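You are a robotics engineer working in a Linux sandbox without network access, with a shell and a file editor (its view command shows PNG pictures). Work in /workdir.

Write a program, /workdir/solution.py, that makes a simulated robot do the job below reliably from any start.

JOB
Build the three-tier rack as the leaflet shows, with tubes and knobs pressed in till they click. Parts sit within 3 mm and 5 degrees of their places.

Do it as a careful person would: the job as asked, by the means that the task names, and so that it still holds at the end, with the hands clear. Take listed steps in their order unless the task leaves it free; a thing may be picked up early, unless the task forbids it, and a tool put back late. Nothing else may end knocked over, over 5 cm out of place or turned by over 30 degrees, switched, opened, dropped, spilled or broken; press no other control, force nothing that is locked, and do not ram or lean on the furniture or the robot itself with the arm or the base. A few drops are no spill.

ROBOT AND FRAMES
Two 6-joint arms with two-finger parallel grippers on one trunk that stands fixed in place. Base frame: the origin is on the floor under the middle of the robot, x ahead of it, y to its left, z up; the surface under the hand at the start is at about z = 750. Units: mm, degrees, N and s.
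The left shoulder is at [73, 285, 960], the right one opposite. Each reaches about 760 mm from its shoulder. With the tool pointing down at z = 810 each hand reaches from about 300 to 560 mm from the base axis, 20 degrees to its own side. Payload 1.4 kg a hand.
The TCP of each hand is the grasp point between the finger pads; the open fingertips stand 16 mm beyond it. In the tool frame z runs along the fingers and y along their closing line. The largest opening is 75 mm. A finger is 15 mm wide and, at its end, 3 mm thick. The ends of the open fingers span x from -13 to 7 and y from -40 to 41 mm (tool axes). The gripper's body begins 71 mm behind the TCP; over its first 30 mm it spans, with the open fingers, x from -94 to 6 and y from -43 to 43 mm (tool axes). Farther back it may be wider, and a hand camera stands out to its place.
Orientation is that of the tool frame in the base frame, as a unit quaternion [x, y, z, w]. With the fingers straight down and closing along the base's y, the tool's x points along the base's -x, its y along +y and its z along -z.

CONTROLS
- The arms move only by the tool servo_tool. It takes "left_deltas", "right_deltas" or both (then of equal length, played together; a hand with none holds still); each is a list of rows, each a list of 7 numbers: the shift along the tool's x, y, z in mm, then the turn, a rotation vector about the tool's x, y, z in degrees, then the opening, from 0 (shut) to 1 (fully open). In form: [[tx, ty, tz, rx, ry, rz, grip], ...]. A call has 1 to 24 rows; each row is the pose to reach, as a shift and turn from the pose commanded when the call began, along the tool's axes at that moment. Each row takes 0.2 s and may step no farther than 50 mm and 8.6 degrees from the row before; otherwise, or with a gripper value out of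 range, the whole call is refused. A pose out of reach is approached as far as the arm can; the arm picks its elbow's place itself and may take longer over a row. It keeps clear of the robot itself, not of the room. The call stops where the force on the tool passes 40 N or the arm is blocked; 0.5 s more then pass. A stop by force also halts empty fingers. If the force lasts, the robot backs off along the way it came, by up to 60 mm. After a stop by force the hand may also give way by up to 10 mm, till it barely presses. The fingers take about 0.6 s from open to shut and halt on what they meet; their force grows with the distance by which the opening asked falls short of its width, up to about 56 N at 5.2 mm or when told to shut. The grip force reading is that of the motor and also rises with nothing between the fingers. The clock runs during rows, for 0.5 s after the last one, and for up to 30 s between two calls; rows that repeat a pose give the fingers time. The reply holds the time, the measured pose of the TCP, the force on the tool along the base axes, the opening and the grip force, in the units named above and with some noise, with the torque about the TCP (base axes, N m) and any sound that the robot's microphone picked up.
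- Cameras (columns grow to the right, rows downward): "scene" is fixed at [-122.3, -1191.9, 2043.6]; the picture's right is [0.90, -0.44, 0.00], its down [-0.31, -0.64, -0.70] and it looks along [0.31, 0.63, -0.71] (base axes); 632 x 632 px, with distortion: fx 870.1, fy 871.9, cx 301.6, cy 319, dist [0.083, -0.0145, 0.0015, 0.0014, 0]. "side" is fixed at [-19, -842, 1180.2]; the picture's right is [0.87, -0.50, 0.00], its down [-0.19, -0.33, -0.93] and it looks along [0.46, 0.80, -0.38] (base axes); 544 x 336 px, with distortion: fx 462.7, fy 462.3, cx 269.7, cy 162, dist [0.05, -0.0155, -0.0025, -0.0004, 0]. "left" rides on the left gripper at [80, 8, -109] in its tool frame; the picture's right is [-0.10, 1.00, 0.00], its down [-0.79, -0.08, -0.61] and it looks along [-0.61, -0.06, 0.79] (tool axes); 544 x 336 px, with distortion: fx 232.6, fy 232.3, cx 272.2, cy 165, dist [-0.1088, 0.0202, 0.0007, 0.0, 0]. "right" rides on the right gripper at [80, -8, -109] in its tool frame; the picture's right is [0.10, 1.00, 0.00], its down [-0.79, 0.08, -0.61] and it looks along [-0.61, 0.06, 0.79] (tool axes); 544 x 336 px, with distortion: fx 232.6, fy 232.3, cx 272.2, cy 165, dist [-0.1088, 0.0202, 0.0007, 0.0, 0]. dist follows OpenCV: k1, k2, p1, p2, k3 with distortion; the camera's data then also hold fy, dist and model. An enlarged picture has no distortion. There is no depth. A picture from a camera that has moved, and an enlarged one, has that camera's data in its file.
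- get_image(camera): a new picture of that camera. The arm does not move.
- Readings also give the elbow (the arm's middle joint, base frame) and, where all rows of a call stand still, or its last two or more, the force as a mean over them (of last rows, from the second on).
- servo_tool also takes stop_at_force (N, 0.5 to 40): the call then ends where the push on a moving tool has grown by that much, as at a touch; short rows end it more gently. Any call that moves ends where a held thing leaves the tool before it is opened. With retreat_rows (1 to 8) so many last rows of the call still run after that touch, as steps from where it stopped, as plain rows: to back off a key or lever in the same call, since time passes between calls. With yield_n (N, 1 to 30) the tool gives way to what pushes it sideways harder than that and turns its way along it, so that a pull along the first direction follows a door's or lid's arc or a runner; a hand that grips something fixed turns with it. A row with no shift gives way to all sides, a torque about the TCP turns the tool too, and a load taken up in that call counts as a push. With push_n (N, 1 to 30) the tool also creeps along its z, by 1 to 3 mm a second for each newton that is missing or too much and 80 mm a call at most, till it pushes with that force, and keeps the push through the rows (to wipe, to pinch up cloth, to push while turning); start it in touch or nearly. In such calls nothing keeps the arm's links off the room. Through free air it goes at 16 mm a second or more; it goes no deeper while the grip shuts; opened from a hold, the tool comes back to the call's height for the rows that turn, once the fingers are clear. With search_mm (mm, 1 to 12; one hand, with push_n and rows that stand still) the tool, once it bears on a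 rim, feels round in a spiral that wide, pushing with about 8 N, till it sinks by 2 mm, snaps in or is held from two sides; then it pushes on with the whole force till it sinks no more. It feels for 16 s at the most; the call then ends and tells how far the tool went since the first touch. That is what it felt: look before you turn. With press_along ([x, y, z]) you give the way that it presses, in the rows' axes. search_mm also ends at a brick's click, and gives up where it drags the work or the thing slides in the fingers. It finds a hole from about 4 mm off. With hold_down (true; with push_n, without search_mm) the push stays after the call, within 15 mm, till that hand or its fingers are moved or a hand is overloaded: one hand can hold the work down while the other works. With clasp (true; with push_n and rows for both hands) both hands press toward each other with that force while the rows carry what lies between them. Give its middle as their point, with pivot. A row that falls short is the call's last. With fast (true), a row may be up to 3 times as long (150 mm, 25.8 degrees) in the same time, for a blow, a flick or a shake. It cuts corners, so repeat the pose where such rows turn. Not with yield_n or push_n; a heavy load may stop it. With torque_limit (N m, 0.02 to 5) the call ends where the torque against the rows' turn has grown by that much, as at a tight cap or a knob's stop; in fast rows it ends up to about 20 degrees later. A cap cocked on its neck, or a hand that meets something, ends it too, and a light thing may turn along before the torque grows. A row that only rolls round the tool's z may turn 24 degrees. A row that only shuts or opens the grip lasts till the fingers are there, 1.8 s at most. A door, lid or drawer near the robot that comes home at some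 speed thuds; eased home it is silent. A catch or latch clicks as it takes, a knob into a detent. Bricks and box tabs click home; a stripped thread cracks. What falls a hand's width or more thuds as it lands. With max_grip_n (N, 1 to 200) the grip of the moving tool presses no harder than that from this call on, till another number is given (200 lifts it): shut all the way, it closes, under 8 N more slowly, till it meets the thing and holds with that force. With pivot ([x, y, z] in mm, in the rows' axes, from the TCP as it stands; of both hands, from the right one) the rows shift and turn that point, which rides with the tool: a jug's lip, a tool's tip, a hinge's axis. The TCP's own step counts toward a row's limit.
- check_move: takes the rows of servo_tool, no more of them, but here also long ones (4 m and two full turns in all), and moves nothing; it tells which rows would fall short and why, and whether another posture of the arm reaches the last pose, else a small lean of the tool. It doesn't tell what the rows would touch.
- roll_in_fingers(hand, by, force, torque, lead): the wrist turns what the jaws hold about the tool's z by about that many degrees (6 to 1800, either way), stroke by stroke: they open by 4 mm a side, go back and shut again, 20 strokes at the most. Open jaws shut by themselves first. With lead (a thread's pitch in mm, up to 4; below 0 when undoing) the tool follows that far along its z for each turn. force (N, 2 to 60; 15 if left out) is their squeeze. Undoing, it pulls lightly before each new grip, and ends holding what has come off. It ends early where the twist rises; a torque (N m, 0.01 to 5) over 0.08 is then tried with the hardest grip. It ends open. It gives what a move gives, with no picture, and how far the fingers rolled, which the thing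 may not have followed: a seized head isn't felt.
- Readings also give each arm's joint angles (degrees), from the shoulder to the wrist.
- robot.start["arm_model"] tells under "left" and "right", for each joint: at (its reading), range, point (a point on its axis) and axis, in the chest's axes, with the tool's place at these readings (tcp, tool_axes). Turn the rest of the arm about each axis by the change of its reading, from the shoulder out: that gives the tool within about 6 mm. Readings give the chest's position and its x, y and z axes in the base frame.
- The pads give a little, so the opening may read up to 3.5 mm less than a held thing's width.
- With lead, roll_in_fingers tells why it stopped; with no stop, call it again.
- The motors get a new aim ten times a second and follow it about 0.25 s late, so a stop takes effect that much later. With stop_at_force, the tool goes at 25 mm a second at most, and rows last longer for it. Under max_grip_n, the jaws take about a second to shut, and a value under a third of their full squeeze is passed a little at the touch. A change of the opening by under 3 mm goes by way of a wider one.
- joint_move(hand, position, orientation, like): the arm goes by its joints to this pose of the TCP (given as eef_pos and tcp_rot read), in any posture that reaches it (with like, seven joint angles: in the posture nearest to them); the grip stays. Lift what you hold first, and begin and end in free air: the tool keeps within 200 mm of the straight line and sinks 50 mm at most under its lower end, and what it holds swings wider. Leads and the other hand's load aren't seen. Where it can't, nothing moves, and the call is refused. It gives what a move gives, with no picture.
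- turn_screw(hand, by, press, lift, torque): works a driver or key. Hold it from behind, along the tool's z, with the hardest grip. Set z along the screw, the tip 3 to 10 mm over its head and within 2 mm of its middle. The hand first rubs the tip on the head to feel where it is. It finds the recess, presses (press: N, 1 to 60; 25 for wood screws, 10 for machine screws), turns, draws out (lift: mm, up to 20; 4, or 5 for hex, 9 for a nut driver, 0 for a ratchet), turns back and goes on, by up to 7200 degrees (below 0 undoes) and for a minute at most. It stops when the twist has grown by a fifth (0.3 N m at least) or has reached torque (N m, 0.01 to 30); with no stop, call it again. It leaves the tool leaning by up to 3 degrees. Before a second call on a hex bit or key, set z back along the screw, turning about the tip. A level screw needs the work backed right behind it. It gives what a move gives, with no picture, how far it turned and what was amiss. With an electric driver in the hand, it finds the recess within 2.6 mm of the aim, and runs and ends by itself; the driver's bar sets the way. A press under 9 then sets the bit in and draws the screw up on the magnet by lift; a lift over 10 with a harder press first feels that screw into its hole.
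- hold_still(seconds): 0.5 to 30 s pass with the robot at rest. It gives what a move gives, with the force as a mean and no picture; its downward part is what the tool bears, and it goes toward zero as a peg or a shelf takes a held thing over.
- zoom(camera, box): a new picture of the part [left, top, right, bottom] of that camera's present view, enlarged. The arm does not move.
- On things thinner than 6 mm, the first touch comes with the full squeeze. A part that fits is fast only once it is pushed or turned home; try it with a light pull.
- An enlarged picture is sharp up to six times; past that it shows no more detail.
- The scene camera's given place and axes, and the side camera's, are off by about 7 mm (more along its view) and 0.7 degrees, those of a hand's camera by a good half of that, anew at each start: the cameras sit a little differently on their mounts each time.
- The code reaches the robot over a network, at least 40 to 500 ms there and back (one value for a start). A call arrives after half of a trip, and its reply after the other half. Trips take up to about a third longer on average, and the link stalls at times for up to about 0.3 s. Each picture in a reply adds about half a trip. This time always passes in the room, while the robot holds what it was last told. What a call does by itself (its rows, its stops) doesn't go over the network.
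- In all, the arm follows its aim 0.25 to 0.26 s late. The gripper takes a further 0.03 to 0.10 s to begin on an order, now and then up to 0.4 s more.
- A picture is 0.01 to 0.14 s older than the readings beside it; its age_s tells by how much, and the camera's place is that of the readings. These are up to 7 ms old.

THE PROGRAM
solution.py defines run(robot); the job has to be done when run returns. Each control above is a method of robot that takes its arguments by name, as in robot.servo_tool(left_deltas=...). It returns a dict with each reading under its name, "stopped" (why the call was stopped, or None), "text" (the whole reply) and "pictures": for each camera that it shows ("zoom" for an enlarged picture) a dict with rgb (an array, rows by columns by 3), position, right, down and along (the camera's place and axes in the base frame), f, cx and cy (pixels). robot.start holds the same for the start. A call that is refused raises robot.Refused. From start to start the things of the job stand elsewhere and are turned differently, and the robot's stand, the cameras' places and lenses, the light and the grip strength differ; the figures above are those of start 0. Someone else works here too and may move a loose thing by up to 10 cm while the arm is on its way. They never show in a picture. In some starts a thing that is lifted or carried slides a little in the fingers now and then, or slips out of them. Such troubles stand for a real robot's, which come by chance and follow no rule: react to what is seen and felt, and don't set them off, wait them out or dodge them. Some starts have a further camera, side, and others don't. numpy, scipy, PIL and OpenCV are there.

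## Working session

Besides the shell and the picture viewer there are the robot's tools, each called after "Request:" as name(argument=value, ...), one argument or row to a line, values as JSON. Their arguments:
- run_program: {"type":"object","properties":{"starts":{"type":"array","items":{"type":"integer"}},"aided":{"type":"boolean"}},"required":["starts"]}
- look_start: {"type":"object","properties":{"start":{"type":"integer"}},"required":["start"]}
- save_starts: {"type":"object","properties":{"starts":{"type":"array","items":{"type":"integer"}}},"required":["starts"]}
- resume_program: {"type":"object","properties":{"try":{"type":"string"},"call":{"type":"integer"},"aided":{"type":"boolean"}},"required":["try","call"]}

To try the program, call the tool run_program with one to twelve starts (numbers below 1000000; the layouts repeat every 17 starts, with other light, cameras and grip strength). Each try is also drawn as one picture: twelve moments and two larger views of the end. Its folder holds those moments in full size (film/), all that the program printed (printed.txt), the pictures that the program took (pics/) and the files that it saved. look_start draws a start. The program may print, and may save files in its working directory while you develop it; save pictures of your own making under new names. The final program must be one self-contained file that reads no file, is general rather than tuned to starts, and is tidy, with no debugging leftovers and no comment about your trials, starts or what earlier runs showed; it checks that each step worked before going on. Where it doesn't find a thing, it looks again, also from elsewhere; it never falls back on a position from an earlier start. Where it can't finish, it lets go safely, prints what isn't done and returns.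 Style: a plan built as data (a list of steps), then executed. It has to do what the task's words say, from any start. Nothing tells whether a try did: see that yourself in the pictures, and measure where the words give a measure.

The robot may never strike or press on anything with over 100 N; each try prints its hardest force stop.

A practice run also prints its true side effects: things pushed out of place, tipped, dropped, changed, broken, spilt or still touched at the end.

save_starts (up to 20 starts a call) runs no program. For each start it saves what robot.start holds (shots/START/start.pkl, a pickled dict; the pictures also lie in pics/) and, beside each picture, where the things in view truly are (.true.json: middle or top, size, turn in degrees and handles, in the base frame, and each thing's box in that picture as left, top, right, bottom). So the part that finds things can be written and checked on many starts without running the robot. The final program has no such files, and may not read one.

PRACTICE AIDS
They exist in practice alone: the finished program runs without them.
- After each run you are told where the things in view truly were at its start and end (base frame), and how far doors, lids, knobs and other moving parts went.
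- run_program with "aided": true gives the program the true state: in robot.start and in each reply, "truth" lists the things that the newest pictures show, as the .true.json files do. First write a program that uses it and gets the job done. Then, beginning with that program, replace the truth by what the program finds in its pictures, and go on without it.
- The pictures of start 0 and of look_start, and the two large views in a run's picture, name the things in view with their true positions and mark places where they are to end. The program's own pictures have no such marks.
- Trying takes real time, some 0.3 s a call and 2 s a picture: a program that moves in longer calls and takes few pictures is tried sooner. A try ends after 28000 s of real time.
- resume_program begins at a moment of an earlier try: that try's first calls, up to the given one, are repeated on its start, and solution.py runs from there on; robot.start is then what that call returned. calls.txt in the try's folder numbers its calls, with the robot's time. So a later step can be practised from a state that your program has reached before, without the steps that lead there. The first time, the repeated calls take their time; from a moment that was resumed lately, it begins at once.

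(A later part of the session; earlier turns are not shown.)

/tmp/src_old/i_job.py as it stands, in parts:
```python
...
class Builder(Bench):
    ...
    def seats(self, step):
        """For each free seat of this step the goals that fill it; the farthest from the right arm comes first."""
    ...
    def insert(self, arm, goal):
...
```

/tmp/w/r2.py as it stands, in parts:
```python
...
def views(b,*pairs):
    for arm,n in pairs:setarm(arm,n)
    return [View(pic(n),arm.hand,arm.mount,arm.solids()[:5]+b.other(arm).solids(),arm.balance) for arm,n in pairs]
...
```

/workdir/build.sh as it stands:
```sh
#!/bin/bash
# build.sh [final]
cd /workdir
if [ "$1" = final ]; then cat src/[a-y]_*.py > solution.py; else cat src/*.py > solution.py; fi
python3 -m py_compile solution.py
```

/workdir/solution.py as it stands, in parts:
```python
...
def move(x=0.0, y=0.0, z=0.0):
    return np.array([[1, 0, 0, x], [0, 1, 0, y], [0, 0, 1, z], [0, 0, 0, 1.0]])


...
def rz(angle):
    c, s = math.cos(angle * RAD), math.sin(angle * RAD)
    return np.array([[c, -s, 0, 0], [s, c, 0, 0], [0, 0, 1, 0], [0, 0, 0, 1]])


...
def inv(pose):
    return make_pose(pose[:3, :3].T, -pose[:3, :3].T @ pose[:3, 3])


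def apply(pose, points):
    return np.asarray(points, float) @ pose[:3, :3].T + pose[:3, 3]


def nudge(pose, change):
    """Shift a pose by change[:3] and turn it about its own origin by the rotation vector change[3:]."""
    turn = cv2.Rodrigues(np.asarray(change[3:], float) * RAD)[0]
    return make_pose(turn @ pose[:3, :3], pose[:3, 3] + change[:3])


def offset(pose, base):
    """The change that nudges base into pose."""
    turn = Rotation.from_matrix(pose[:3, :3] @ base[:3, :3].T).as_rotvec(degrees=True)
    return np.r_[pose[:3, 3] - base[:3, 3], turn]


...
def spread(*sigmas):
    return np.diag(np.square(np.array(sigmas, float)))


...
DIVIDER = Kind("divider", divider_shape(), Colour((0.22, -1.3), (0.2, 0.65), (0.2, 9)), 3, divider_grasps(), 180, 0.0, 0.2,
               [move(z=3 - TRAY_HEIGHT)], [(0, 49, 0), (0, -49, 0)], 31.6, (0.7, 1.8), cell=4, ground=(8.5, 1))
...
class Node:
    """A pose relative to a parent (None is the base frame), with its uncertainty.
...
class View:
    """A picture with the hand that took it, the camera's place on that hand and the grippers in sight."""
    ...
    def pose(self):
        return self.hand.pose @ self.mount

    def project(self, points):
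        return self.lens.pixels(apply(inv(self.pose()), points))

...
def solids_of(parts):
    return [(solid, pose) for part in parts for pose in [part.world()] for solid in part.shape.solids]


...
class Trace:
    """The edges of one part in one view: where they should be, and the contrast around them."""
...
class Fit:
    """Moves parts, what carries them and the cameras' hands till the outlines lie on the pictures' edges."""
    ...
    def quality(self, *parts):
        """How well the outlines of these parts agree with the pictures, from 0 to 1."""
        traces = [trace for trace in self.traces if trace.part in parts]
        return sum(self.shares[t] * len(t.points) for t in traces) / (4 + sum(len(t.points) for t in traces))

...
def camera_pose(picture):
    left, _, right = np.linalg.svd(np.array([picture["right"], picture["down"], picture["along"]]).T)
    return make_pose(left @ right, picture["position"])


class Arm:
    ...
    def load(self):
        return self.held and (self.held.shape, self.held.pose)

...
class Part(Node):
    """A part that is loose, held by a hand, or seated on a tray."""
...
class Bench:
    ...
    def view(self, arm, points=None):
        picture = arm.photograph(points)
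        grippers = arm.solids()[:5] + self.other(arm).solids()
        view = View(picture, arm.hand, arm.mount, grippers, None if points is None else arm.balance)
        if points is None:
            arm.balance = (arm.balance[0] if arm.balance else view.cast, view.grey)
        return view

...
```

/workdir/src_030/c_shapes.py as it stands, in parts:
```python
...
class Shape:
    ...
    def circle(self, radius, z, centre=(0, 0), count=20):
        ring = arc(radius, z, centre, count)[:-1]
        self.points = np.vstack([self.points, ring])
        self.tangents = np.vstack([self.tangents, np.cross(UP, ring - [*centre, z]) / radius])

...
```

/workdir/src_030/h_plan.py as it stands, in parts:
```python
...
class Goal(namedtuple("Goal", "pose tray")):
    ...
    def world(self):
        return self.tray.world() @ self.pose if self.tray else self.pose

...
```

```bash
cd /workdir && sed -n '/^def divider_shape/,/^def cup_shape/p' src/c_shapes.py | head -24; sed -n '/^class Goal/,/^def /p' src/h_plan.py; grep -n "^POSTS\|^TRAY_HEIGHT\|^TABLE\|FOOT_HEIGHT =" src/*.py; cat > /tmp/w/off.py <<'E'
import sys,json,cv2,numpy as np
sys.path.insert(0,'/workdir')
import importlib.util
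spec=importlib.util.spec_from_file_location('S','/workdir/solution.py');S=importlib.util.module_from_spec(spec);spec.loader.exec_module(S)
np.set_printoptions(precision=1,suppress=True,linewidth=170)
def pic(run,n):
    d=f'/workdir/runs/{run}/pics/{n:03d}_zoom'
    p=json.load(open(d+'.json'));p['rgb']=cv2.imread(d+'.png')[...,::-1].copy();return p
def draw(view,parts,scale=1.5):
    im=cv2.resize((255*(view.image[...,::-1].clip(0,255)/255)**.7).astype(np.uint8),None,fx=scale,fy=scale)
    for part in parts:
        t=S.Trace(view,part,S.solids_of(p for p in parts if p is not part))
        for x,y in (view.project(S.apply(part.world(),t.points))+.5)*scale-.5:cv2.circle(im,(int(round(x)),int(round(y))),1,(0,0,255),-1)
    return im
E
cat > /tmp/w/o1.py <<'E'
from off import *
run='031_start118'
tray=S.Part(S.GREEN,S.move(336,21,791)@S.rz(-30))
ims=[];views=[]
for n in (220,221):
    p=pic(run,n);v=S.View(p,S.Node(S.camera_pose(p),S.spread(8,8,8,4,4,4)),np.eye(4))
    best=None
    P0=v.hand.pose
    rng=np.random.default_rng(0)
    for k in range(14):
        v.hand.pose=S.nudge(P0,rng.normal(size=6)*[4,4,4,2,2,2]*(k>0));v.hand.cov=S.spread(8,8,8,4,4,4)
        tray.pose=S.move(336,21,791)@S.rz(-30);tray.cov=S.spread(*[.01]*6);tray.drift=0
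        f=S.Fit([v],[tray]);q=f.quality(tray)
        if best is None or q>best[0]:best=(q,v.hand.pose,v.hand.cov)
    v.hand.pose,v.hand.cov=best[1:];print(n,best[0],S.offset(v.hand.pose,P0));views.append(v)
seat=tray.pose@S.DIVIDER.seats[0]
div=S.Part(S.DIVIDER,seat@S.move(z=35.6));div.cov=S.spread(4,4,4,3,3,3)
f=S.Fit(views,[div,tray]);print(f.quality(div),f.quality(tray))
print(S.apply(S.inv(seat)@div.pose,S.DIVIDER.entry)-S.DIVIDER.entry,S.offset(S.inv(seat)@div.pose,np.eye(4)))
cv2.imwrite('/tmp/w/a.png',np.hstack([draw(v,[div,tray]) for v in views]))
import pickle;pickle.dump([v.hand.pose for v in views]+[div.pose],open('/tmp/w/o1.pkl','wb'))
E
cd /tmp/w && python3 o1.py
```

```text
def divider_shape():
    """The origin is the middle of the flat lower edge; y is the long way."""
    shape = Shape(3)
    half = [(48.1, 0), (51, 4.2), (51, 32), (22, 46)]
    contour = half + [(-y, z) for y, z in half[::-1]]
    for x in (1.9, -1.9):
        shape.line([(x, y, z) for y, z in contour + contour[:1]])
    for y, z in contour:
        shape.line([(1.9, y, z), (-1.9, y, z)], 2)
    shape.solid([(x, y, z) for x in (1.9, -1.9) for y, z in contour])
    return shape.finish()


def cup_shape():
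class Goal(namedtuple("Goal", "pose tray")):
    """Where a part is to go: a pose in the frame of a tray, or on the bare table if there is no tray."""

    def world(self):
        return self.tray.world() @ self.pose if self.tray else self.pose

    def over(self, kind, gap, aside=0.0):
        """The pose of a part whose entry points are this far over their place."""
        return self.world() @ move(-aside, 0, kind.depth + gap)

    def arrival(self, kind):
        return self.over(kind, APPROACH, 1.8 * kind.aside) if self.tray else move(z=HOVER) @ self.pose

    def end(self, kind):
        """Its pose, and the shift from there to where a part arrives."""
        return self.world(), np.rint(self.arrival(kind) - self.world())[:3, 3]


def by_cost(options):
src/a_head.py:20:TABLE = 750.0
src/c_shapes.py:102:POSTS = [(85.5 * sx, 39.0 * sy) for sx in (1, -1) for sy in (1, -1)]
src/c_shapes.py:103:TRAY_HEIGHT, FOOT_HEIGHT, TUBE_LENGTH, PIN_LENGTH, STUB_LENGTH = 38.0, 8.0, 75.0, 12.0, 14.0
src/c_tkinds.py:10:TABLE_COLOUR = Colour((0, 0), (0.13, 0.15), (0.5, 9))
220 0.6839239948733071 [ 9.5 15.  -7.2  2.9  1.  -3.5]
221 0.7350029656308722 [10.9  0.6 -5.1 -1.2  0.2  3. ]
0.6352879660225074 0.7256286204311091
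[[ 2.3  0.4 33.6]
 [ 0.5  0.5 35.8]] [ 1.4  0.4 34.7 -1.3 -0.4 -1. ]
```

View /tmp/w/a.png

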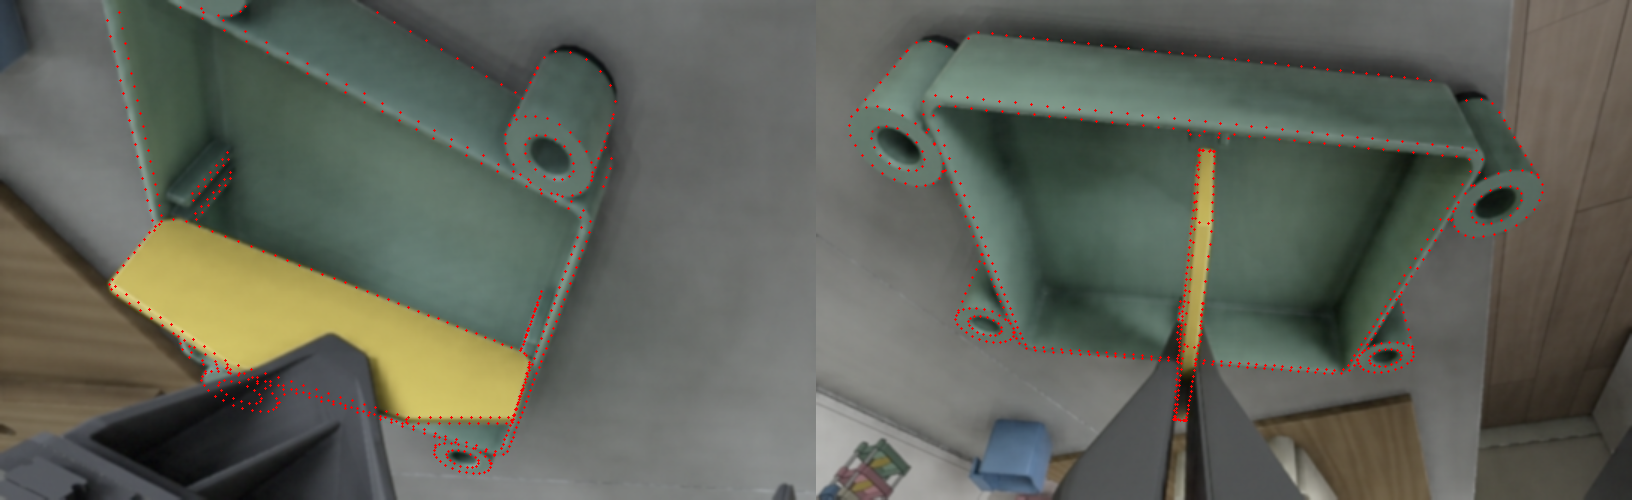

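```bash
cat >> /tmp/w/off.py <<'E'
import glob,os
def files(run):
    d=f'/workdir/runs/{run}'
    L=[l.split() for l in open(d+'/calls.txt')]
    calls=[int(l[0]) for l in L if l[-1] in('zoom','get_image')]
    fs=sorted(int(os.path.basename(f).split('_')[0]) for f in glob.glob(d+'/pics/*.png') if not os.path.basename(f).startswith('000_'))
    return dict(zip(calls,fs))
E
cat > /tmp/w/o2.py <<'E'
from off import *
import pickle
run='031_start118';F=files(run)
H=pickle.load(open('/tmp/w/o1.pkl','rb'))
C=[H[i]@S.inv(S.camera_pose(pic(run,n))) for i,n in enumerate((220,221))]
T=S.move(336,21,791)@S.rz(-30)
out=[]
for c in map(int,sys.argv[1:]):
    tray=S.Part(S.GREEN,T);views=[]
    for i in (0,1):
        p=pic(run,F[c+i]);P0=C[i]@S.camera_pose(p);v=S.View(p,S.Node(P0,None),np.eye(4));best=None
        rng=np.random.default_rng(0)
        for k in range(4):
            v.hand.pose=S.nudge(P0,rng.normal(size=6)*[1,1,1,.3,.3,.3]*(k>0));v.hand.cov=S.spread(4,4,4,2,2,2)
            tray.pose=T;tray.cov=S.spread(*[.01]*6);tray.drift=0
            f=S.Fit([v],[tray]);q=f.quality(tray)
            if best is None or q>best[0]:best=(q,v.hand.pose,v.hand.cov)
        v.hand.pose,v.hand.cov=best[1:];views.append(v)
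    seat=tray.pose@S.DIVIDER.seats[0]
    div=S.Part(S.DIVIDER,views[1].hand.pose@S.inv(H[1])@H[2]);div.cov=S.spread(4,4,4,3,3,3)
    f=S.Fit(views,[div,tray])
    print(c,'q %.2f %.2f'%(f.quality(div),f.quality(tray)),(S.apply(S.inv(seat)@div.pose,S.DIVIDER.entry)-S.DIVIDER.entry).ravel(),'incam',S.offset(S.inv(views[1].hand.pose)@div.pose,S.inv(H[1])@H[2]))
E
cd /tmp/w && python3 o2.py 172 176 180 184 188 196 200 208 216 220 224 232 236 244 270
```

```text
172 q 0.66 0.72 [ 0.4  0.5 33.9 -0.8  0.5 35.3] incam [-0.  -0.1  0.1  0.2 -0.1  0. ]
176 q 0.66 0.72 [ 1.5  0.6 35.  -0.3  0.6 36.8] incam [ 0.  -0.1  0.   0.1 -0.   0. ]
180 q 0.64 0.73 [ 1.4  0.4 34.2 -0.6  0.4 36.1] incam [ 0.1  0.  -0.   0.1  0.   0.1]
184 q 0.66 0.72 [ 1.5  0.9 34.4 -0.4  1.  35.9] incam [ 0.  -0.1  0.   0.  -0.   0.1]
188 q 0.63 0.73 [ 2.4  0.4 33.5  0.6  0.5 35.9] incam [-0.  -0.   0.   0.1 -0.   0. ]
196 q 0.66 0.72 [ 1.5  0.3 34.  -0.8  0.4 36.4] incam [ 0.1 -0.1  0.   0.1 -0.   0.1]
200 q 0.57 0.72 [ 2.8 -0.5 32.6  0.4 -0.4 36.3] incam [-0.2  0.4  0.1  0.5 -0.2  0. ]
208 q 0.67 0.72 [ 2.5  0.  32.3  0.6  0.1 34.7] incam [ 0.  -0.2  0.1  0.  -0.  -0. ]
216 q 0.65 0.72 [ 1.6  1.1 34.1 -0.9  1.2 36.6] incam [ 0.1 -0.1  0.1  0.  -0.   0.1]
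220 q 0.65 0.73 [ 1.3 -0.4 33.8 -0.8 -0.3 36.4] incam [-0.  -0.2  0.1  0.3 -0.1  0.1]
224 q 0.66 0.74 [ 1.5  0.3 33.4 -0.6  0.4 36.1] incam [ 0.  -0.1  0.1  0.1 -0.   0.1]
232 q 0.62 0.74 [ 2.3  0.5 34.5  0.2  0.6 37.3] incam [-0.1 -0.   0.1  0.1 -0.1  0.1]
236 q 0.66 0.72 [ 2.1  0.1 32.8 -0.1  0.2 35. ] incam [-0.  -0.2  0.1  0.1 -0.1  0.1]
244 q 0.61 0.72 [ 1.9  1.5 34.2  0.2  1.5 36.5] incam [ 0.   0.   0.1 -0.   0.   0. ]
270 q 0.65 0.73 [ 1.9  0.5 33.5 -0.5  0.5 36.2] incam [ 0.   0.1  0.1  0.  -0.   0.1]
```

```bash
cd /workdir && cat src/z_dev.py; cat /tmp/w/lv.py; cat rp.py | head -60
```

```text
# ================================================================ DEV ONLY
import pickle as _pk, time as _tm, os as _os, traceback as _tb, sys as _sys
np.set_printoptions(precision=1, suppress=True, linewidth=170, sign=' ')
class _D: log=None; n=0; calls=0; t=0; fits=0; truth={}; save=True; pics=[]
def L(*a):
    if _D.log is None:_D.log=open('log.txt','w')
    print(f'[{_D.calls} {_D.t:.0f}s]',*a,file=_D.log,flush=True)
class _Rec:
    keep=True
    def __init__(s,r):s._r=r;s.start=r.start;s.Refused=r.Refused;s._f=open('rec.pkl' if s.keep else '/dev/null','wb');s._keep('start',{},r.start)
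    def _keep(s,name,kw,rep):
        _D.t=rep.get('time_s',_D.t);d=dict(rep);d.pop('text',None)
        d['pictures']={k:{**p,'rgb':cv2.imencode('.png',p['rgb'])[1]} for k,p in (rep.get('pictures') or {}).items() if k in('left','right','zoom')}
        _pk.dump((name,kw,d),s._f);s._f.flush()
        for t in rep.get('truth') or []:_D.truth.setdefault(t['name'],[]).append(t)
    def __getattr__(s,name):
        def f(**kw):
            rep=getattr(s._r,name)(**kw);_D.calls+=1;s._keep(name,kw,rep)
            for k in rep:
                if 'leant' in k:L('LEANT',k);print(k)
            if rep.get('stopped') or rep.get('heard'):L(name,'STOP',rep.get('stopped'),'HEARD',rep.get('heard'))
            return rep
        return f
def draw_fit(f,name):
    ims=[]
    for v in f.views:
        im=(255*(np.clip(v.image[:,:,::-1],0,255)/255)**.6).astype(np.uint8).copy()
        for t in f.traces:
            if t.view is v:
                e=t.rows@f.step;w=t.window(.6);pl,st=t.match(e,w/2)
                for u,ok in zip(t.pixels+t.normals*e[:,None],(abs(pl-e)<w)&(st>.4)):cv2.circle(im,tuple(np.round(u*16).astype(int)),12,(0,255,0) if ok else (0,0,255),-1,cv2.LINE_AA,4)
        ims.append(cv2.resize(im,(544,336)))
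    cv2.imwrite(name,np.hstack(ims),[cv2.IMWRITE_JPEG_QUALITY,85])
_Fit=Fit.__init__
def _fit(s,views,parts,scenery=(),rank=0):
    t=_tm.process_time();_Fit(s,views,parts,scenery,rank);_D.fits+=1
    nm=lambda p:getattr(getattr(p,'kind',None),'name','fingers').split()[0]
    if views[0].lens.distortion is None or nm(parts[0])=='fingers':
        L(f'  fit{_D.fits} r{rank} {_tm.process_time()-t:.2f}s s{s.surprise():.1f}',*[f'{nm(p)} {s.quality(p):.2f}'+str([f"{a:.2f}/{len(t.points)}" for t,a in s.shares.items() if t.part is p]).replace("'","") for p in parts],parts[0].world()[:3,3],f'col {colour_share(views[0],parts[0]):.2f}' if hasattr(parts[0],'kind') else '')
        if _D.save:draw_fit(s,f'f{_D.fits:03d}.jpg')
Fit.__init__=_fit
_sb=Bench.solve_bias
def _solve(s,sights,tray):
    w=_sb(s,sights,tray);L('bias',*[np.r_[a.bias,offset(a.footing@move(*arm_base(a.side)),move(*arm_base(a.side)))[:5]].round(1).tolist() for a in s.arms],w,tray.pose[:3,3]);return w
Bench.solve_bias=_solve
def show_parts(b):
    for p in b.parts:
        T=p.world();L('part',p.kind.name,p.middle(),f'yaw {bearing(T[:3,0]):.1f} tilt {angle_between(T[:3,2],UP):.1f} bottom {p.bottom():.1f}')
def _wrap(cls,name,after=None,before=None):
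    f=getattr(cls,name)
    def g(s,*a,**k):
        if before:before(s,*a,**k)
        r=f(s,*a,**k)
        if after:after(s,r,*a,**k)
        return r
    setattr(cls,name,g)
def _tool(T):
    return f'{T[:3,3]} hd {bearing(-T[:3,0]+T[:3,2]*1e-3):.0f} lean {angle_between(T[:3,2],-UP):.0f}'
def _opt(o):
    return f'{o.part.kind.name} at {o.part.middle()} {o.arm.name} cost {o.cost:.1f} pick {_tool(o.part.world()@o.grasp.pose)} '+(f'place {_tool(o.goal.world()@o.grasp.pose)} {"seat" if o.goal.tray else "TABLE"}' if o.goal else f'ASKEW {offset(o.skew,np.eye(4))}')
_wrap(Builder,'pick',lambda s,r,o:L('picked',r,f'open {o.arm.opening:.1f}','inhand',offset(inv(o.part.pose),o.grasp.pose) if r else ''),lambda s,o:L('PICK',_opt(o)))
_wrap(Fitting,'watch',lambda s,r:L('watch',len(s.eyes),str(r).replace('\n',''),'rot',offset(inv(s.goal.world())@s.part.world(),np.eye(4))[3:],'miss',s.arm.miss()[:3],'inhand',offset(inv(s.part.pose),s.arm.grasp.pose) if s.arm.held else '','aim',s.aim))
_wrap(Arm,'push',lambda s,r,f,p:L('push',f,s.hand.pose[:3,3],s.heard))
_wrap(Arm,'set_grip',lambda s,r,o:L('grip',s.name,o,f'{s.opening:.1f}','miss',s.miss()))
_wrap(Bench,'travel',lambda s,r,a,q:L('travel',a.name,_tool(a.hand.pose),'miss',a.miss()[:3]))
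_wrap(Bench,'examine',lambda s,r,p:L('EXAMINED',p.kind.name,p.middle(),f'axis {bearing(p.pose[:3,2]):.0f} tilt {angle_between(p.pose[:3,2],UP):.0f}',p in s.parts))
def _surveyed(s,r):
    show_parts(s);L('missing',{k.name:s.missing(k) for k in KINDS if s.missing(k)})
_wrap(Bench,'survey',_surveyed)
def draw_map(s,name):
    im=cv2.cvtColor((60+np.clip(s.space,0,40)*2+80*(s.space>0)).astype(np.uint8),cv2.COLOR_GRAY2BGR);im=cv2.resize(im,None,fx=3,fy=3,interpolation=0)
    for c,col in [(s.fixtures,(0,120,200)),(rack_cloud(s.site)[::5],(255,0,0))]+[(apply(p.world(),p.shape.cloud),(0,0,255)) for p in s.parts]:
        for u in ((c[:,:2]-[BENCH[0][0],BENCH[1][0]])*3/MAP_CELL+1).astype(int):cv2.circle(im,tuple(u),0,col)
    cv2.imwrite(name,im.transpose(1,0,2)[::-1,::-1])
class _P(_pk.Pickler):
    def persistent_id(s,o):
        if isinstance(o,Kind):return 'K'+o.name
        if isinstance(o,Shape):return 'S'+[k.name for k in KINDS if k.shape is o][0]
        if isinstance(o,_Rec):return 'R'
        if isinstance(o,type) and issubclass(o,Exception):return 'CTrouble'
        if isinstance(o,type) and o.__module__==__name__:return 'C'+o.__name__
class _U(_pk.Unpickler):
    def persistent_load(s,i):
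        if i=='R':return s.robot
        if i[0]=='C':return globals()[i[1:]]
        k=[k for k in KINDS if k.name==i[1:]][0];return k if i[0]=='K' else k.shape
def load_state(path,robot=None):
    u=_U(open(path,'rb'));u.robot=robot;return u.load()
def _save(s,n):
    _P(open(f'state_{_D.calls:04d}.pkl','wb')).dump((n,_D.calls,s))
def _act(name):
    f=getattr(Builder,name)
    def act(s,step):
        _save(s,_D.n)
        try:return f(s,step)
        except Trouble as e:L('TROUBLE',repr(e),'|'.join(f.name for f in _tb.extract_tb(e.__traceback__)[1:] if f.name not in('g','f')));raise
    setattr(Builder,name,act)
for _n in {s.action for s in PLAN}:_act(_n)
_perform=Builder.perform
def _per(s,step):
    if _D.n<0:draw_map(s,'map.png');L('site',s.site[:3,3],bearing(s.site[:3,0]));_D.n=0
    L('======== STEP',_D.n,step.action,step.kind.name,step.tier)
    _perform(s,step)
    _D.n+=1
    if _D.n>=_D.stop:raise SystemExit
Builder.perform=_per
_run=run
def run(robot):
    t=_tm.process_time();R=_Rec(robot);_D.n=-1
    cfg={};exec(open('/workdir/dev.cfg').read(),cfg);_D.stop=cfg.get('stop',99)
    if cfg.get('exp'):
        g=dict(globals());exec(open(cfg['exp']).read(),g);return g['exp'](R)
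    if cfg.get('peek'):
        for c in ('left','right'):robot.get_image(camera=c)
        for c,bx in cfg['peek'].items():robot.zoom(camera=c,box=bx)
        return
    try:
        if robot.start['time_s']>0:
            import glob
            best=None
            for path in cfg['resume']:
                st=load_state(path,R)
                d=sum(norm(np.delete(np.array(robot.start[a.name+'_joint angles']),2)-a.reading) for a in st[2].arms) if 'left_joint angles' in robot.start else 0
                if best is None or d<best[0]:best=(d,st,path)
            _D.n,_D.calls,b=best[1];L('resume',best[2],best[0])
            for step in PLAN[_D.n:]:b.perform(step)
            b.finish()
        else:_run(R)
    except SystemExit:pass
    except Exception:L(_tb.format_exc());print(_tb.format_exc()[-400:])
    import resource;print(f'step {_D.n} calls {_D.calls} sim {_D.t:.0f}s cpu {_tm.process_time()-t:.0f}s mem {resource.getrusage(0).ru_maxrss//1024}')
import re,sys
f,kind,least=sys.argv[1],sys.argv[2],int(sys.argv[3])
for blk in open(f'runs/{f}/log.txt').read().split('======== STEP')[1:]:
    if f'fill_seat {kind}' in blk.split('\n')[0] and blk.count('] watch')>=least:
        for l in blk.split('\n'):
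            if re.search(r'\] (watch|TROUBLE|PICK)|fill_seat',l):print(re.sub(r' +',' ',re.sub(r'inhand.*aim','aim',l))[:150])
import sys,os
from fake import *
os.chdir('/tmp/w');sys.path.insert(0,'/workdir')
import solution as S
S._D.save=len(sys.argv)>2
try:S.run(Replay('/workdir/'+sys.argv[1]))
except End as e:print(e)
```

```bash
cd /workdir && cp solution.py final_031.py && echo "stop=6" > dev.cfg && ./build.sh
```

```text
(no output)
```

Request:
run_program(
  starts=[118],
)

```text
start 118: the program ran to its end; ended at 1057 s after 791 calls; force stops 0; side effects: none; picture: runs/032_start118/film.png
truly, at the start (base frame, mm): green bottom tray middle [392.0, 27.0, 773.0], turned -100.0 degrees; pink middle tray middle [616.0, 358.0, 776.0], turned -13.0 degrees; cream top tray middle [402.0, 321.0, 777.0], turned -89.0 degrees; hanging cup middle [269.0, 395.0, 782.0], turned -169.0 degrees; hanging cup middle [273.0, 155.0, 774.0], turned -120.0 degrees; tray divider middle [345.0, -180.0, 781.0], turned -90.0 degrees; tray divider middle [345.0, -250.0, 781.0], turned -90.0 degrees; tray divider middle [345.0, -320.0, 781.0], turned -90.0 degrees; rack tube middle [560.0, -166.0, 808.0], turned 90.0 degrees; rack tube middle [560.0, -222.0, 808.0], turned 90.0 degrees; rack tube middle [560.0, -278.0, 808.0], turned 90.0 degrees; rack tube middle [560.0, -334.0, 808.0], turned 90.0 degrees; rack tube middle [505.0, -166.0, 808.0], turned 90.0 degrees; rack tube middle [505.0, -222.0, 808.0], turned 90.0 degrees; rack tube middle [505.0, -278.0, 808.0], turned 90.0 degrees; rack tube middle [505.0, -334.0, 808.0], turned 90.0 degrees
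truly, at the end (base frame, mm): green bottom tray middle [349.0, 40.0, 773.0], turned -30.0 degrees; pink middle tray middle [616.0, 358.0, 776.0], turned -13.0 degrees; cream top tray middle [402.0, 321.0, 777.0], turned -89.0 degrees; hanging cup middle [254.0, -87.0, 774.0], turned 150.0 degrees; hanging cup middle [273.0, 155.0, 774.0], turned -120.0 degrees; tray divider middle [534.0, -43.0, 773.0], turned -62.0 degrees; tray divider middle [345.0, -250.0, 781.0], turned -90.0 degrees; tray divider middle [345.0, -320.0, 781.0], turned -90.0 degrees; rack tube middle [560.0, -166.0, 808.0], turned 90.0 degrees; rack tube middle [560.0, -222.0, 808.0], turned 90.0 degrees; rack tube middle [560.0, -278.0, 808.0], turned 90.0 degrees; rack tube middle [560.0, -334.0, 808.0], turned 90.0 degrees; rack tube middle [505.0, -166.0, 808.0], turned 90.0 degrees; rack tube middle [505.0, -222.0, 808.0], turned 90.0 degrees; rack tube middle [505.0, -278.0, 808.0], turned 90.0 degrees; rack tube middle [505.0, -334.0, 808.0], turned 90.0 degrees
Starting over: the divider does not go in
Starting over: the divider does not go in
Starting over: the divider does not go in
Starting over: the divider does not go in
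Starting over: the divider does not go in
Starting over: the divider does not go in
Starting over: the divider does not go in
Giving up: the divider did not get to its place
Not in place: divider (tier 1), tube (tier 1), tube (tier 1), tube (tier 1), tube (tier 1), pink tray (tier 1), divider (tier 2), tube (tier 2), tube (tier 2), tube (tier 2), tube (tier 2), cream tray (tier 2), divider (tier 3), knob (tier 3), knob (tier 3), knob (tier 3), knob (tier 3), cup (tier 3), cup (tier 3)
step 5 calls 791 sim 1057s cpu 248s mem 294
```

```bash
cd /workdir && grep -n "bias\|PICK divider\|picked" runs/032_start118/log.txt | tail -5 | cut -c1-220; awk '/STEP 5/{f=1} f' runs/032_start118/log.txt | grep -E "watch|TROUBLE" | head -30 | sed 's/  */ /g' | cut -c1-200;  awk '/STEP 5/{f=1} f' runs/032_start118/log.txt | grep -E " fit" | sed -n 4,24p | sed 's/  */ /g' | cut -c1-130
```

```text
76:[35 56s] bias [-0.3, -0.3, 0.4, 1.3, 0.5, -3.5, 5.4, -3.6, -1.7, 0.2, 0.1] [-0.3, -0.1, 0.2, 0.5, -1.4, -3.8, 2.2, -1.5, -0.3, -0.6, -0.1] [ 3.9  2.1  2.6  2.   0.3  1.9  1.6  3.5  1.5  2.1  4.7  0.4] [ 392.1   27.6  
177:[104 143s] picked True open 2.4 inhand [-2.9  0.3  0.7 -0.1 -0.3  0.3]
190:[125 182s] picked True open 44.9 inhand [ 1.4 -0.3 -0.   0.2 -0.3 -0.3]
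197:[133 197s] PICK divider at [ 342.7 -184.1  780.8] right cost 0.3 pick [ 339.8 -184.1  796.3] hd 1 lean 21 place [ 325.4    7.3  800.2] hd 60 lean 21 seat
205:[145 240s] picked True open 3.2 inhand [ 0.4 -1.5 -2.7 -0.5  0.1  0. ]
[149 246s] watch 2 [[ 0.1 0.5 53.6] [ 0.7 0.5 55. ]] rot [-0.8 -0.3 0.3] miss [ 0.8 0.1 -0.2] inhand [-0.6 0.3 -0. 1.1 0.7 -0.8] aim [ 0. 0.]
[153 249s] watch 2 [[ 1.1 -0.6 36.5] [ 1.7 -0.6 37.5]] rot [-0.6 -0.1 0.4] miss [ 0.7 -0.6 -0.7] inhand [-0.8 0.2 -0.4 1.5 0.7 -1.1] aim [ 0. 0.]
[157 253s] watch 2 [[-0.1 -0.4 35. ] [ 0. -0.4 35.4]] rot [-0.2 0.2 0.1] miss [-0.4 -0.2 0.1] inhand [-0.9 0. -0.4 1.8 0.5 -1.2] aim [ 0. 0.]
[165 266s] watch 2 [[ 0.7 -0.4 36.3] [ 0.8 -0.4 36.2]] rot [ 0. -0.4 0.1] miss [-0.2 -0.8 -0.3] inhand [-1. -0.1 -0.6 1.9 0.6 -1.2] aim [ 0. 0.]
[169 270s] watch 2 [[ 0.4 -1.3 34.9] [ 0.2 -1.3 34.8]] rot [ 0.1 0.2 -0.1] miss [ 0. -1.5 0.8] inhand [-0.9 -0. -0.5 1.9 0.6 -1.2] aim [ 0. 0.]
[177 284s] watch 2 [[ 0.2 -0.3 35.5] [ 0.2 -0.3 35.8]] rot [-0.1 -0.1 -0. ] miss [ 0.2 -0.5 -0.1] inhand [-1. -0.1 -0.6 2. 0.5 -1.3] aim [-0.6 0. ]
[181 287s] watch 2 [[-0.2 -0.5 35.8] [ 0.1 -0.5 36. ]] rot [-0.1 -0.2 0.1] miss [ 0.1 -0.9 -0.1] inhand [-1. -0.1 -0.6 2. 0.6 -1.3] aim [-0.6 0. ]
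[185 291s] watch 2 [[-0.7 -0.1 34.5] [-1. -0.1 34.4]] rot [ 0. 0.2 -0.2] miss [-0.1 0.2 1. ] inhand [-0.9 -0.1 -0.5 2. 0.6 -1.3] aim [-0.6 0. ]
[188 294s] watch 2 [[-1. -2.1 31.5] [-1.3 -2.1 33.8]] rot [-1.3 0.3 -0.2] miss [ -1.4 -2.2 -12.7] inhand [-0.9 -0. -0.2 2. 0.7 -1.2] aim [-0.6 0. ]
[193 299s] watch 2 [[ 2.2 -1.4 37.7] [ 2.1 -1.4 36.9]] rot [ 0.5 0. -0.1] miss [-0.4 -1.7 -0.9] inhand [-0.9 -0.2 -0.7 2. 0.6 -1.3] aim [ 1.3 1.3]
[197 303s] watch 2 [[ 2.3 0.3 34.8] [ 1.8 0.3 34.7]] rot [ 0.1 -0.4 -0.3] miss [-0. -1. 0.6] inhand [-0.9 -0.1 -0.7 2. 0.7 -1.3] aim [ 1.3 1.3]
[201 306s] watch 2 [[ 1.4 0.2 36.1] [ 1.6 0.2 36.3]] rot [-0.1 -0.2 0.1] miss [-0.5 -0.8 -0.7] inhand [-0.9 -0.1 -0.7 2. 0.6 -1.3] aim [ 1.3 1.3]
[204 309s] watch 2 [[ 1.7 0.1 31.6] [ 1.8 0.1 31.7]] rot [-0. -0. 0.1] miss [ -0.1 -1.2 -11.9] inhand [-0.9 -0.1 -0.7 2. 0.6 -1.3] aim [ 1.3 1.3]
[209 314s] watch 2 [[-0.3 1.3 35.4] [-0.1 1.3 35.5]] rot [-0.1 0. 0.1] miss [-0.2 -0.6 -0.5] inhand [-0.9 -0.1 -0.6 2. 0.6 -1.3] aim [-0.4 1.8]
[212 317s] watch 2 [[ 0.1 2. 32.5] [ 0.1 2. 32.5]] rot [ 0. 0.1 0. ] miss [ 0.6 -0.3 -12.8] inhand [-0.9 -0. -0.6 1.9 0.6 -1.2] aim [-0.4 1.8]
[217 322s] watch 2 [[ 0.5 -1.1 35.1] [ 0.3 -1.1 34.7]] rot [ 0.2 -0.2 -0.1] miss [ 0.3 -0.9 0.1] inhand [-0.9 -0. -0.5 1.8 0.7 -1.2] aim [-0.4 -0.6]
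[221 326s] watch 2 [[-0.4 -0.7 35.6] [-0.5 -0.7 35.1]] rot [ 0.3 0. -0. ] miss [-0.1 -0.2 0. ] inhand [-0.9 -0.1 -0.5 1.9 0.6 -1.2] aim [-0.4 -0.6]
[224 329s] watch 2 [[-1. -2.2 31.4] [-0.9 -2.1 33.6]] rot [-1.3 0.2 0.1] miss [ -1.4 -2.2 -13.4] inhand [-0.9 0. -0.2 1.9 0.7 -1.2] aim [-0.4 -0.6]
[225 332s] TROUBLE Trouble('the divider does not go in') fill_seat|carry_out|run|enter
[231 337s] watch 2 [[ 0.3 -2.2 58.1] [-0.3 -2.2 56.2]] rot [ 1.1 -0.1 -0.4] miss [-0.1 -2. -1.2] inhand [-0.9 0.2 -0.2 1.6 0.7 -1.2] aim [ 0. 0.]
[235 341s] watch 2 [[ 0.8 -0.7 36.2] [ 0.7 -0.7 36.3]] rot [-0.1 0.2 -0. ] miss [ 0.7 -0.3 0.4] inhand [-0.9 0.8 -1.4 1.8 0.7 -1.2] aim [ 0. 0.]
[239 344s] watch 2 [[ 0.5 0.1 34.4] [ 0.6 0.1 34.7]] rot [-0.2 -0.1 0. ] miss [ 0.2 -0.7 0.2] inhand [-0.9 -0. -0.6 1.8 0.7 -1.2] aim [ 0. 0.]
[247 357s] watch 2 [[-0. 0.3 35.8] [ 0.2 0.3 35.9]] rot [-0.1 -0.1 0.1] miss [-0.3 -0. -0.5] inhand [-0.9 -0.1 -0.5 1.9 0.6 -1.3] aim [ 0. 0.]
[255 370s] watch 2 [[ 0.7 -0.6 35.4] [ 0.2 -0.6 35.4]] rot [ 0. -0.2 -0.3] miss [ 0.4 -1.2 0.5] inhand [-0.9 -0.1 -0.5 1.9 0.6 -1.2] aim [-0.6 0. ]
[259 373s] watch 2 [[-0.8 -1.4 36.4] [-0.7 -1.4 36.4]] rot [ 0. 0.1 0. ] miss [-0.7 -1.1 -0.7] inhand [-0.9 -0.1 -0.7 1.9 0.7 -1.2] aim [-0.6 0. ]
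[262 376s] watch 2 [[-0.8 -2.1 31.3] [-0.7 -2. 33.7]] rot [-1.4 0.2 0.1] miss [ -1.2 -2.8 -14.4] inhand [-0.9 0.1 -0.4 1.8 0.7 -1.2] aim [-0.6 0. ]
[267 382s] watch 2 [[ 1.9 -0.7 36.6] [ 1.8 -0.7 35.9]] rot [ 0.4 -0.1 -0.1] miss [-0.2 -0.7 0.1] inhand [-0.9 -0.2 -0.7 2. 0.6 -1.3] aim [ 1.1 1.2]
[271 385s] watch 2 [[ 2.1 0.8 35.5] [ 1.8 0.8 35. ]] rot [ 0.3 -0.1 -0.2] miss [ 0.6 -0.6 0.5] inhand [-0.9 -0.2 -0.7 2. 0.7 -1.2] aim [ 1.1 1.2]
[275 389s] watch 2 [[ 1.4 0. 36.2] [ 1.8 0. 36.5]] rot [-0.2 -0. 0.2] miss [-0.1 -1.2 -0.9] inhand [-0.9 -0.2 -0.6 2.1 0.6 -1.3] aim [ 1.1 1.2]
[278 391s] watch 2 [[ 1.5 0.1 31.7] [ 1.9 0.1 31.8]] rot [-0.1 0.1 0.2] miss [ -0.2 -1.6 -12.2] inhand [-1. -0.1 -0.8 2. 0.6 -1.3] aim [ 1.1 1.2]
[149 246s] fit200 r0 0.26s s3.8 divider 0.73[0.81/122, 0.64/82] green 0.78[0.72/317, 0.81/495] [ 326.5 11.5 815.1] col 0.65
[153 249s] fit201 r0 0.21s s0.8 divider 0.76[0.87/124, 0.64/80] green 0.80[0.80/365, 0.81/480] [ 326.3 12.8 797.5] col 0.70
[157 253s] fit202 r0 0.18s s0.6 divider 0.77[0.89/122, 0.62/80] green 0.80[0.79/369, 0.81/481] [ 327.5 11.8 795.7] col 0.72
[160 255s] fit203 r0 0.47s s1.7 divider 0.59[0.75/121, 0.39/82] green 0.27[0.32/378, 0.23/479] [ 331.9 19.1 789.5] col 0.73
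[160 255s] fit204 r1 0.50s s2.0 divider 0.60[0.75/121, 0.39/82] green 0.27[0.28/374, 0.27/480] [ 332.6 19.4 788.8] col 0.73
[160 255s] fit205 r0 0.55s s1.9 divider 0.61[0.76/122, 0.43/81] green 0.26[0.27/378, 0.25/477] [ 331.9 19.6 788.8] col 0.73
[160 255s] fit206 r0 0.51s s2.1 divider 0.62[0.76/122, 0.44/82] green 0.27[0.29/380, 0.26/479] [ 331.7 19.6 788.5] col 0.70
[160 255s] fit207 r0 0.53s s1.9 divider 0.61[0.76/122, 0.43/81] green 0.28[0.30/377, 0.27/476] [ 331.9 19.6 788.8] col 0.73
[160 255s] fit208 r1 0.44s s3.3 divider 0.69[0.75/122, 0.63/80] green 0.25[0.27/387, 0.24/444] [ 331.6 20. 791. ] col 0.74
[160 255s] fit209 r0 0.51s s2.1 divider 0.32[0.20/103, 0.51/74] green 0.28[0.31/368, 0.26/480] [ 328.8 13. 797.2] col 0.73
[160 255s] fit210 r0 0.53s s3.7 divider 0.60[0.75/121, 0.38/79] green 0.30[0.32/375, 0.29/478] [ 332.3 20.1 789.4] col 0.73
[160 255s] fit211 r2 0.57s s2.8 divider 0.64[0.75/122, 0.50/86] green 0.24[0.19/382, 0.29/461] [ 330.9 19.3 789.3] col 0.70
[160 255s] fit212 r0 0.57s s2.1 divider 0.45[0.19/99, 0.86/67] green 0.27[0.31/352, 0.25/474] [ 329.6 15.5 797. ] col 0.74
[160 255s] fit213 r0 0.52s s2.8 divider 0.36[0.26/118, 0.51/81] green 0.26[0.31/373, 0.22/484] [ 333.6 22.4 795.4] col 0.69
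[165 266s] fit214 r0 0.20s s0.3 divider 0.78[0.86/122, 0.69/80] green 0.78[0.79/374, 0.78/478] [ 327. 12.4 796.7] col 0.72
[169 270s] fit215 r0 0.22s s0.2 divider 0.79[0.87/122, 0.69/80] green 0.78[0.80/369, 0.77/481] [ 327.8 13. 795.3] col 0.72
[172 273s] fit216 r0 0.35s s2.2 divider 0.66[0.77/123, 0.53/82] green 0.28[0.30/389, 0.26/477] [ 332.2 19. 788.9] col 0.70
[172 273s] fit217 r1 0.43s s2.1 divider 0.67[0.78/123, 0.53/82] green 0.26[0.30/389, 0.23/477] [ 331.9 19.6 789. ] col 0.70
[172 273s] fit218 r0 0.49s s2.5 divider 0.70[0.78/121, 0.63/82] green 0.26[0.23/392, 0.28/476] [ 331.9 20. 787.9] col 0.70
[172 273s] fit219 r0 0.43s s2.5 divider 0.71[0.78/123, 0.64/84] green 0.28[0.30/389, 0.26/478] [ 331.6 19.7 788.5] col 0.70
[172 273s] fit220 r0 0.50s s2.5 divider 0.68[0.78/121, 0.57/92] green 0.26[0.25/389, 0.28/486] [ 331.5 20.1 787.9] col 0.70
```

```bash
cd /workdir && cat > /tmp/w/o3.py <<'E'
import cv2,numpy as np,sys
im=cv2.imread(sys.argv[1]);a=im[60:336,0:400];b=im[70:320,544+215:544+300]
cv2.imwrite('/tmp/w/a.png',np.hstack([cv2.resize(a,(1160,800),interpolation=cv2.INTER_CUBIC),cv2.resize(b,(272,800),interpolation=cv2.INTER_CUBIC)]))
E
python3 /tmp/w/o3.py runs/032_start118/f215.jpg; sed -n '/def calibrate/,/def survey/p' src/g_bench.py; sed -n '/^def gripper_solids/,/^def /p' src/c_shapes.py;  sed -n '/^def finger/,/^def /p' src/c_shapes.py
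```

```text
    def calibrate(self):
        """Find each camera's place from its own fingers, and the joints' bias from views of the green tray."""
        for arm in self.arms:
            self.find_mount(arm, self.view(arm))
        self.park(self.arms[1])
        for _ in range(4):
            try:
                return self.find_bias()
            except Trouble as trouble:
                print("Calibrating again:", trouble)
                self.parts = []
        raise Trouble("the arms could not be calibrated")

    def find_mount(self, arm, view):
        fingers = Node(np.eye(4), spread(4, 4, 4, 0.3, 0.3, 0.3), parent=Node(np.eye(4), np.eye(6) * 1e-6))
        fingers.shape, fingers.sunk_to = fingers_shape(arm.opening), -math.inf
        view.hand, view.mount, view.grippers = fingers.parent, arm.nominal_mount, []
        if Fit([view], [fingers]).quality(fingers) > 0.6:
            arm.mount = inv(fingers.pose) @ arm.nominal_mount

    def varied_postures(self, arm, target, count):
        """Postures as unlike each other as may be, from which the camera sees the target clear of the fingers."""
        heading, sight = bearing(target - arm_base(arm.side)), (arm.mount @ rx(19))[:3, 2]
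        choices = []
        for turn, lean, roll, distance in itertools.product((0, -25, 25, -50, 50), (15, 0, 30), (0, -20, 20), (300, 350)):
            axes = pointing(heading + turn, lean) @ rx(roll)
            tool = move(*(target - apply(axes, arm.mount[:3, 3] + distance * sight))) @ axes
            q = inverse(arm.side, tool)
            if strain(q) < 3 and self.room().clearance(arm, q, FULL_OPENING) > ROOMY:
                choices.append(q)
        chosen = choices[:1]
        while len(chosen) < min(count, len(choices)):
            chosen.append(max(choices, key=lambda q: min(norm(q - other) for other in chosen)))
        return chosen[:1] + sorted(chosen[1:], key=lambda q: q[5])

    def find_bias(self):
        """The left arm looks first and last, which shows that the tray has stayed where it was."""
        self.scan(self.arms[0], [GREEN])
        self.search([GREEN])
        if self.missing(GREEN):
            raise Trouble("the green tray is nowhere to be seen")
        sights = []
        for arm, share in zip([*self.arms, self.arms[0]], (slice(5), slice(6), slice(-1, None))):
            self.park(self.other(arm))
            for q in self.varied_postures(arm, self.parts[0].middle(), 6)[share]:
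                self.travel(arm, q)
                if not any(a is arm for a, _, _ in sights):
                    self.find_mount(arm, self.view(arm, apply(arm.hand.pose, box((7,), (-55, 55), (-35, 25)))))
                self.parts[0].cov = spread(7, 7, 7, 2.5, 2.5, 2.5)
                tray = self.locate(arm, self.parts[0])
                sights.append((arm, arm.reading, inv(arm.hand.pose) @ tray.pose))
                misfits = self.solve_bias(sights, tray)
        if not all(arm.calibrated for arm in self.arms) or (misfits > 5).sum() > 1 or misfits[-1] > 5:
            raise Trouble("the views of the green tray disagree")

    def solve_bias(self, sights, tray):
        """Set biases and footings so that all sights agree on one tray, level on the table. Gives their misfits."""
        posts, doubt = [(*post, 0) for post in POSTS], np.r_[np.tile(np.r_[BIAS_DOUBT, FOOTING_DOUBT], 2), [100] * 6]

        def unpack(x):
            return {arm: (own[:6], move(*footing_rates(arm.side) @ own[:6]) @ nudge(base, own[6:]) @ inv(base))
                    for arm, own in zip(self.arms, x[:24].reshape(2, 12)) for base in [move(*arm_base(arm.side))]}

        def misfits(x):
            pose, errors, result = nudge(tray.pose, x[24:]), unpack(x), []
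            for arm, reading, seen in sights:
                world = errors[arm][1] @ forward(arm.side, reading + errors[arm][0]) @ seen
                twin = pose if world[:3, 0] @ pose[:3, 0] > 0 else pose @ rz(180)
                shift, turn = np.split(offset(world, twin), 2)
                result.append(np.r_[shift, 4 * turn])
            return np.array(result), apply(pose, posts)[:, 2] - TABLE - GREEN.stand

        def residuals(scaled):
            scatter, heights = misfits(scaled * doubt)
            scatter /= (1 + (norm(scatter)[:, None] / 3) ** 2) ** 0.3
            return np.r_[scatter.ravel(), np.arctan(heights / 2) * 8, scaled]

        x = least_squares(residuals, np.zeros(30), x_scale="jac", ftol=1e-4).x * doubt
        scatter = misfits(x)[0]
        tray.pose = nudge(tray.pose, x[24:])
        for arm, (bias, footing) in unpack(x).items():
            arm.aim, arm.bias, arm.footing = arm.aim + bias - arm.bias, bias, footing
            arm.calibrated = sum(a is arm for a, _, _ in sights) >= 4
            arm.forget_look()
        return norm(scatter)

    # ---- the survey

    def survey(self):
def gripper_solids(opening):
    """The gripper as (solid, pose in the tool frame), fingers first."""
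    fingers = [(solid, pose) for pose in finger_poses(opening) for solid in FINGER]
    return fingers + [(solid, np.eye(4)) for solid in HAND_BODY + [CAMERA_BODY]]


def finger_poses(opening):
    return [move(y=opening / 2), move(y=-opening / 2) @ np.diag([1.0, -1, 1, 1])]


def fingers_shape(opening):
```

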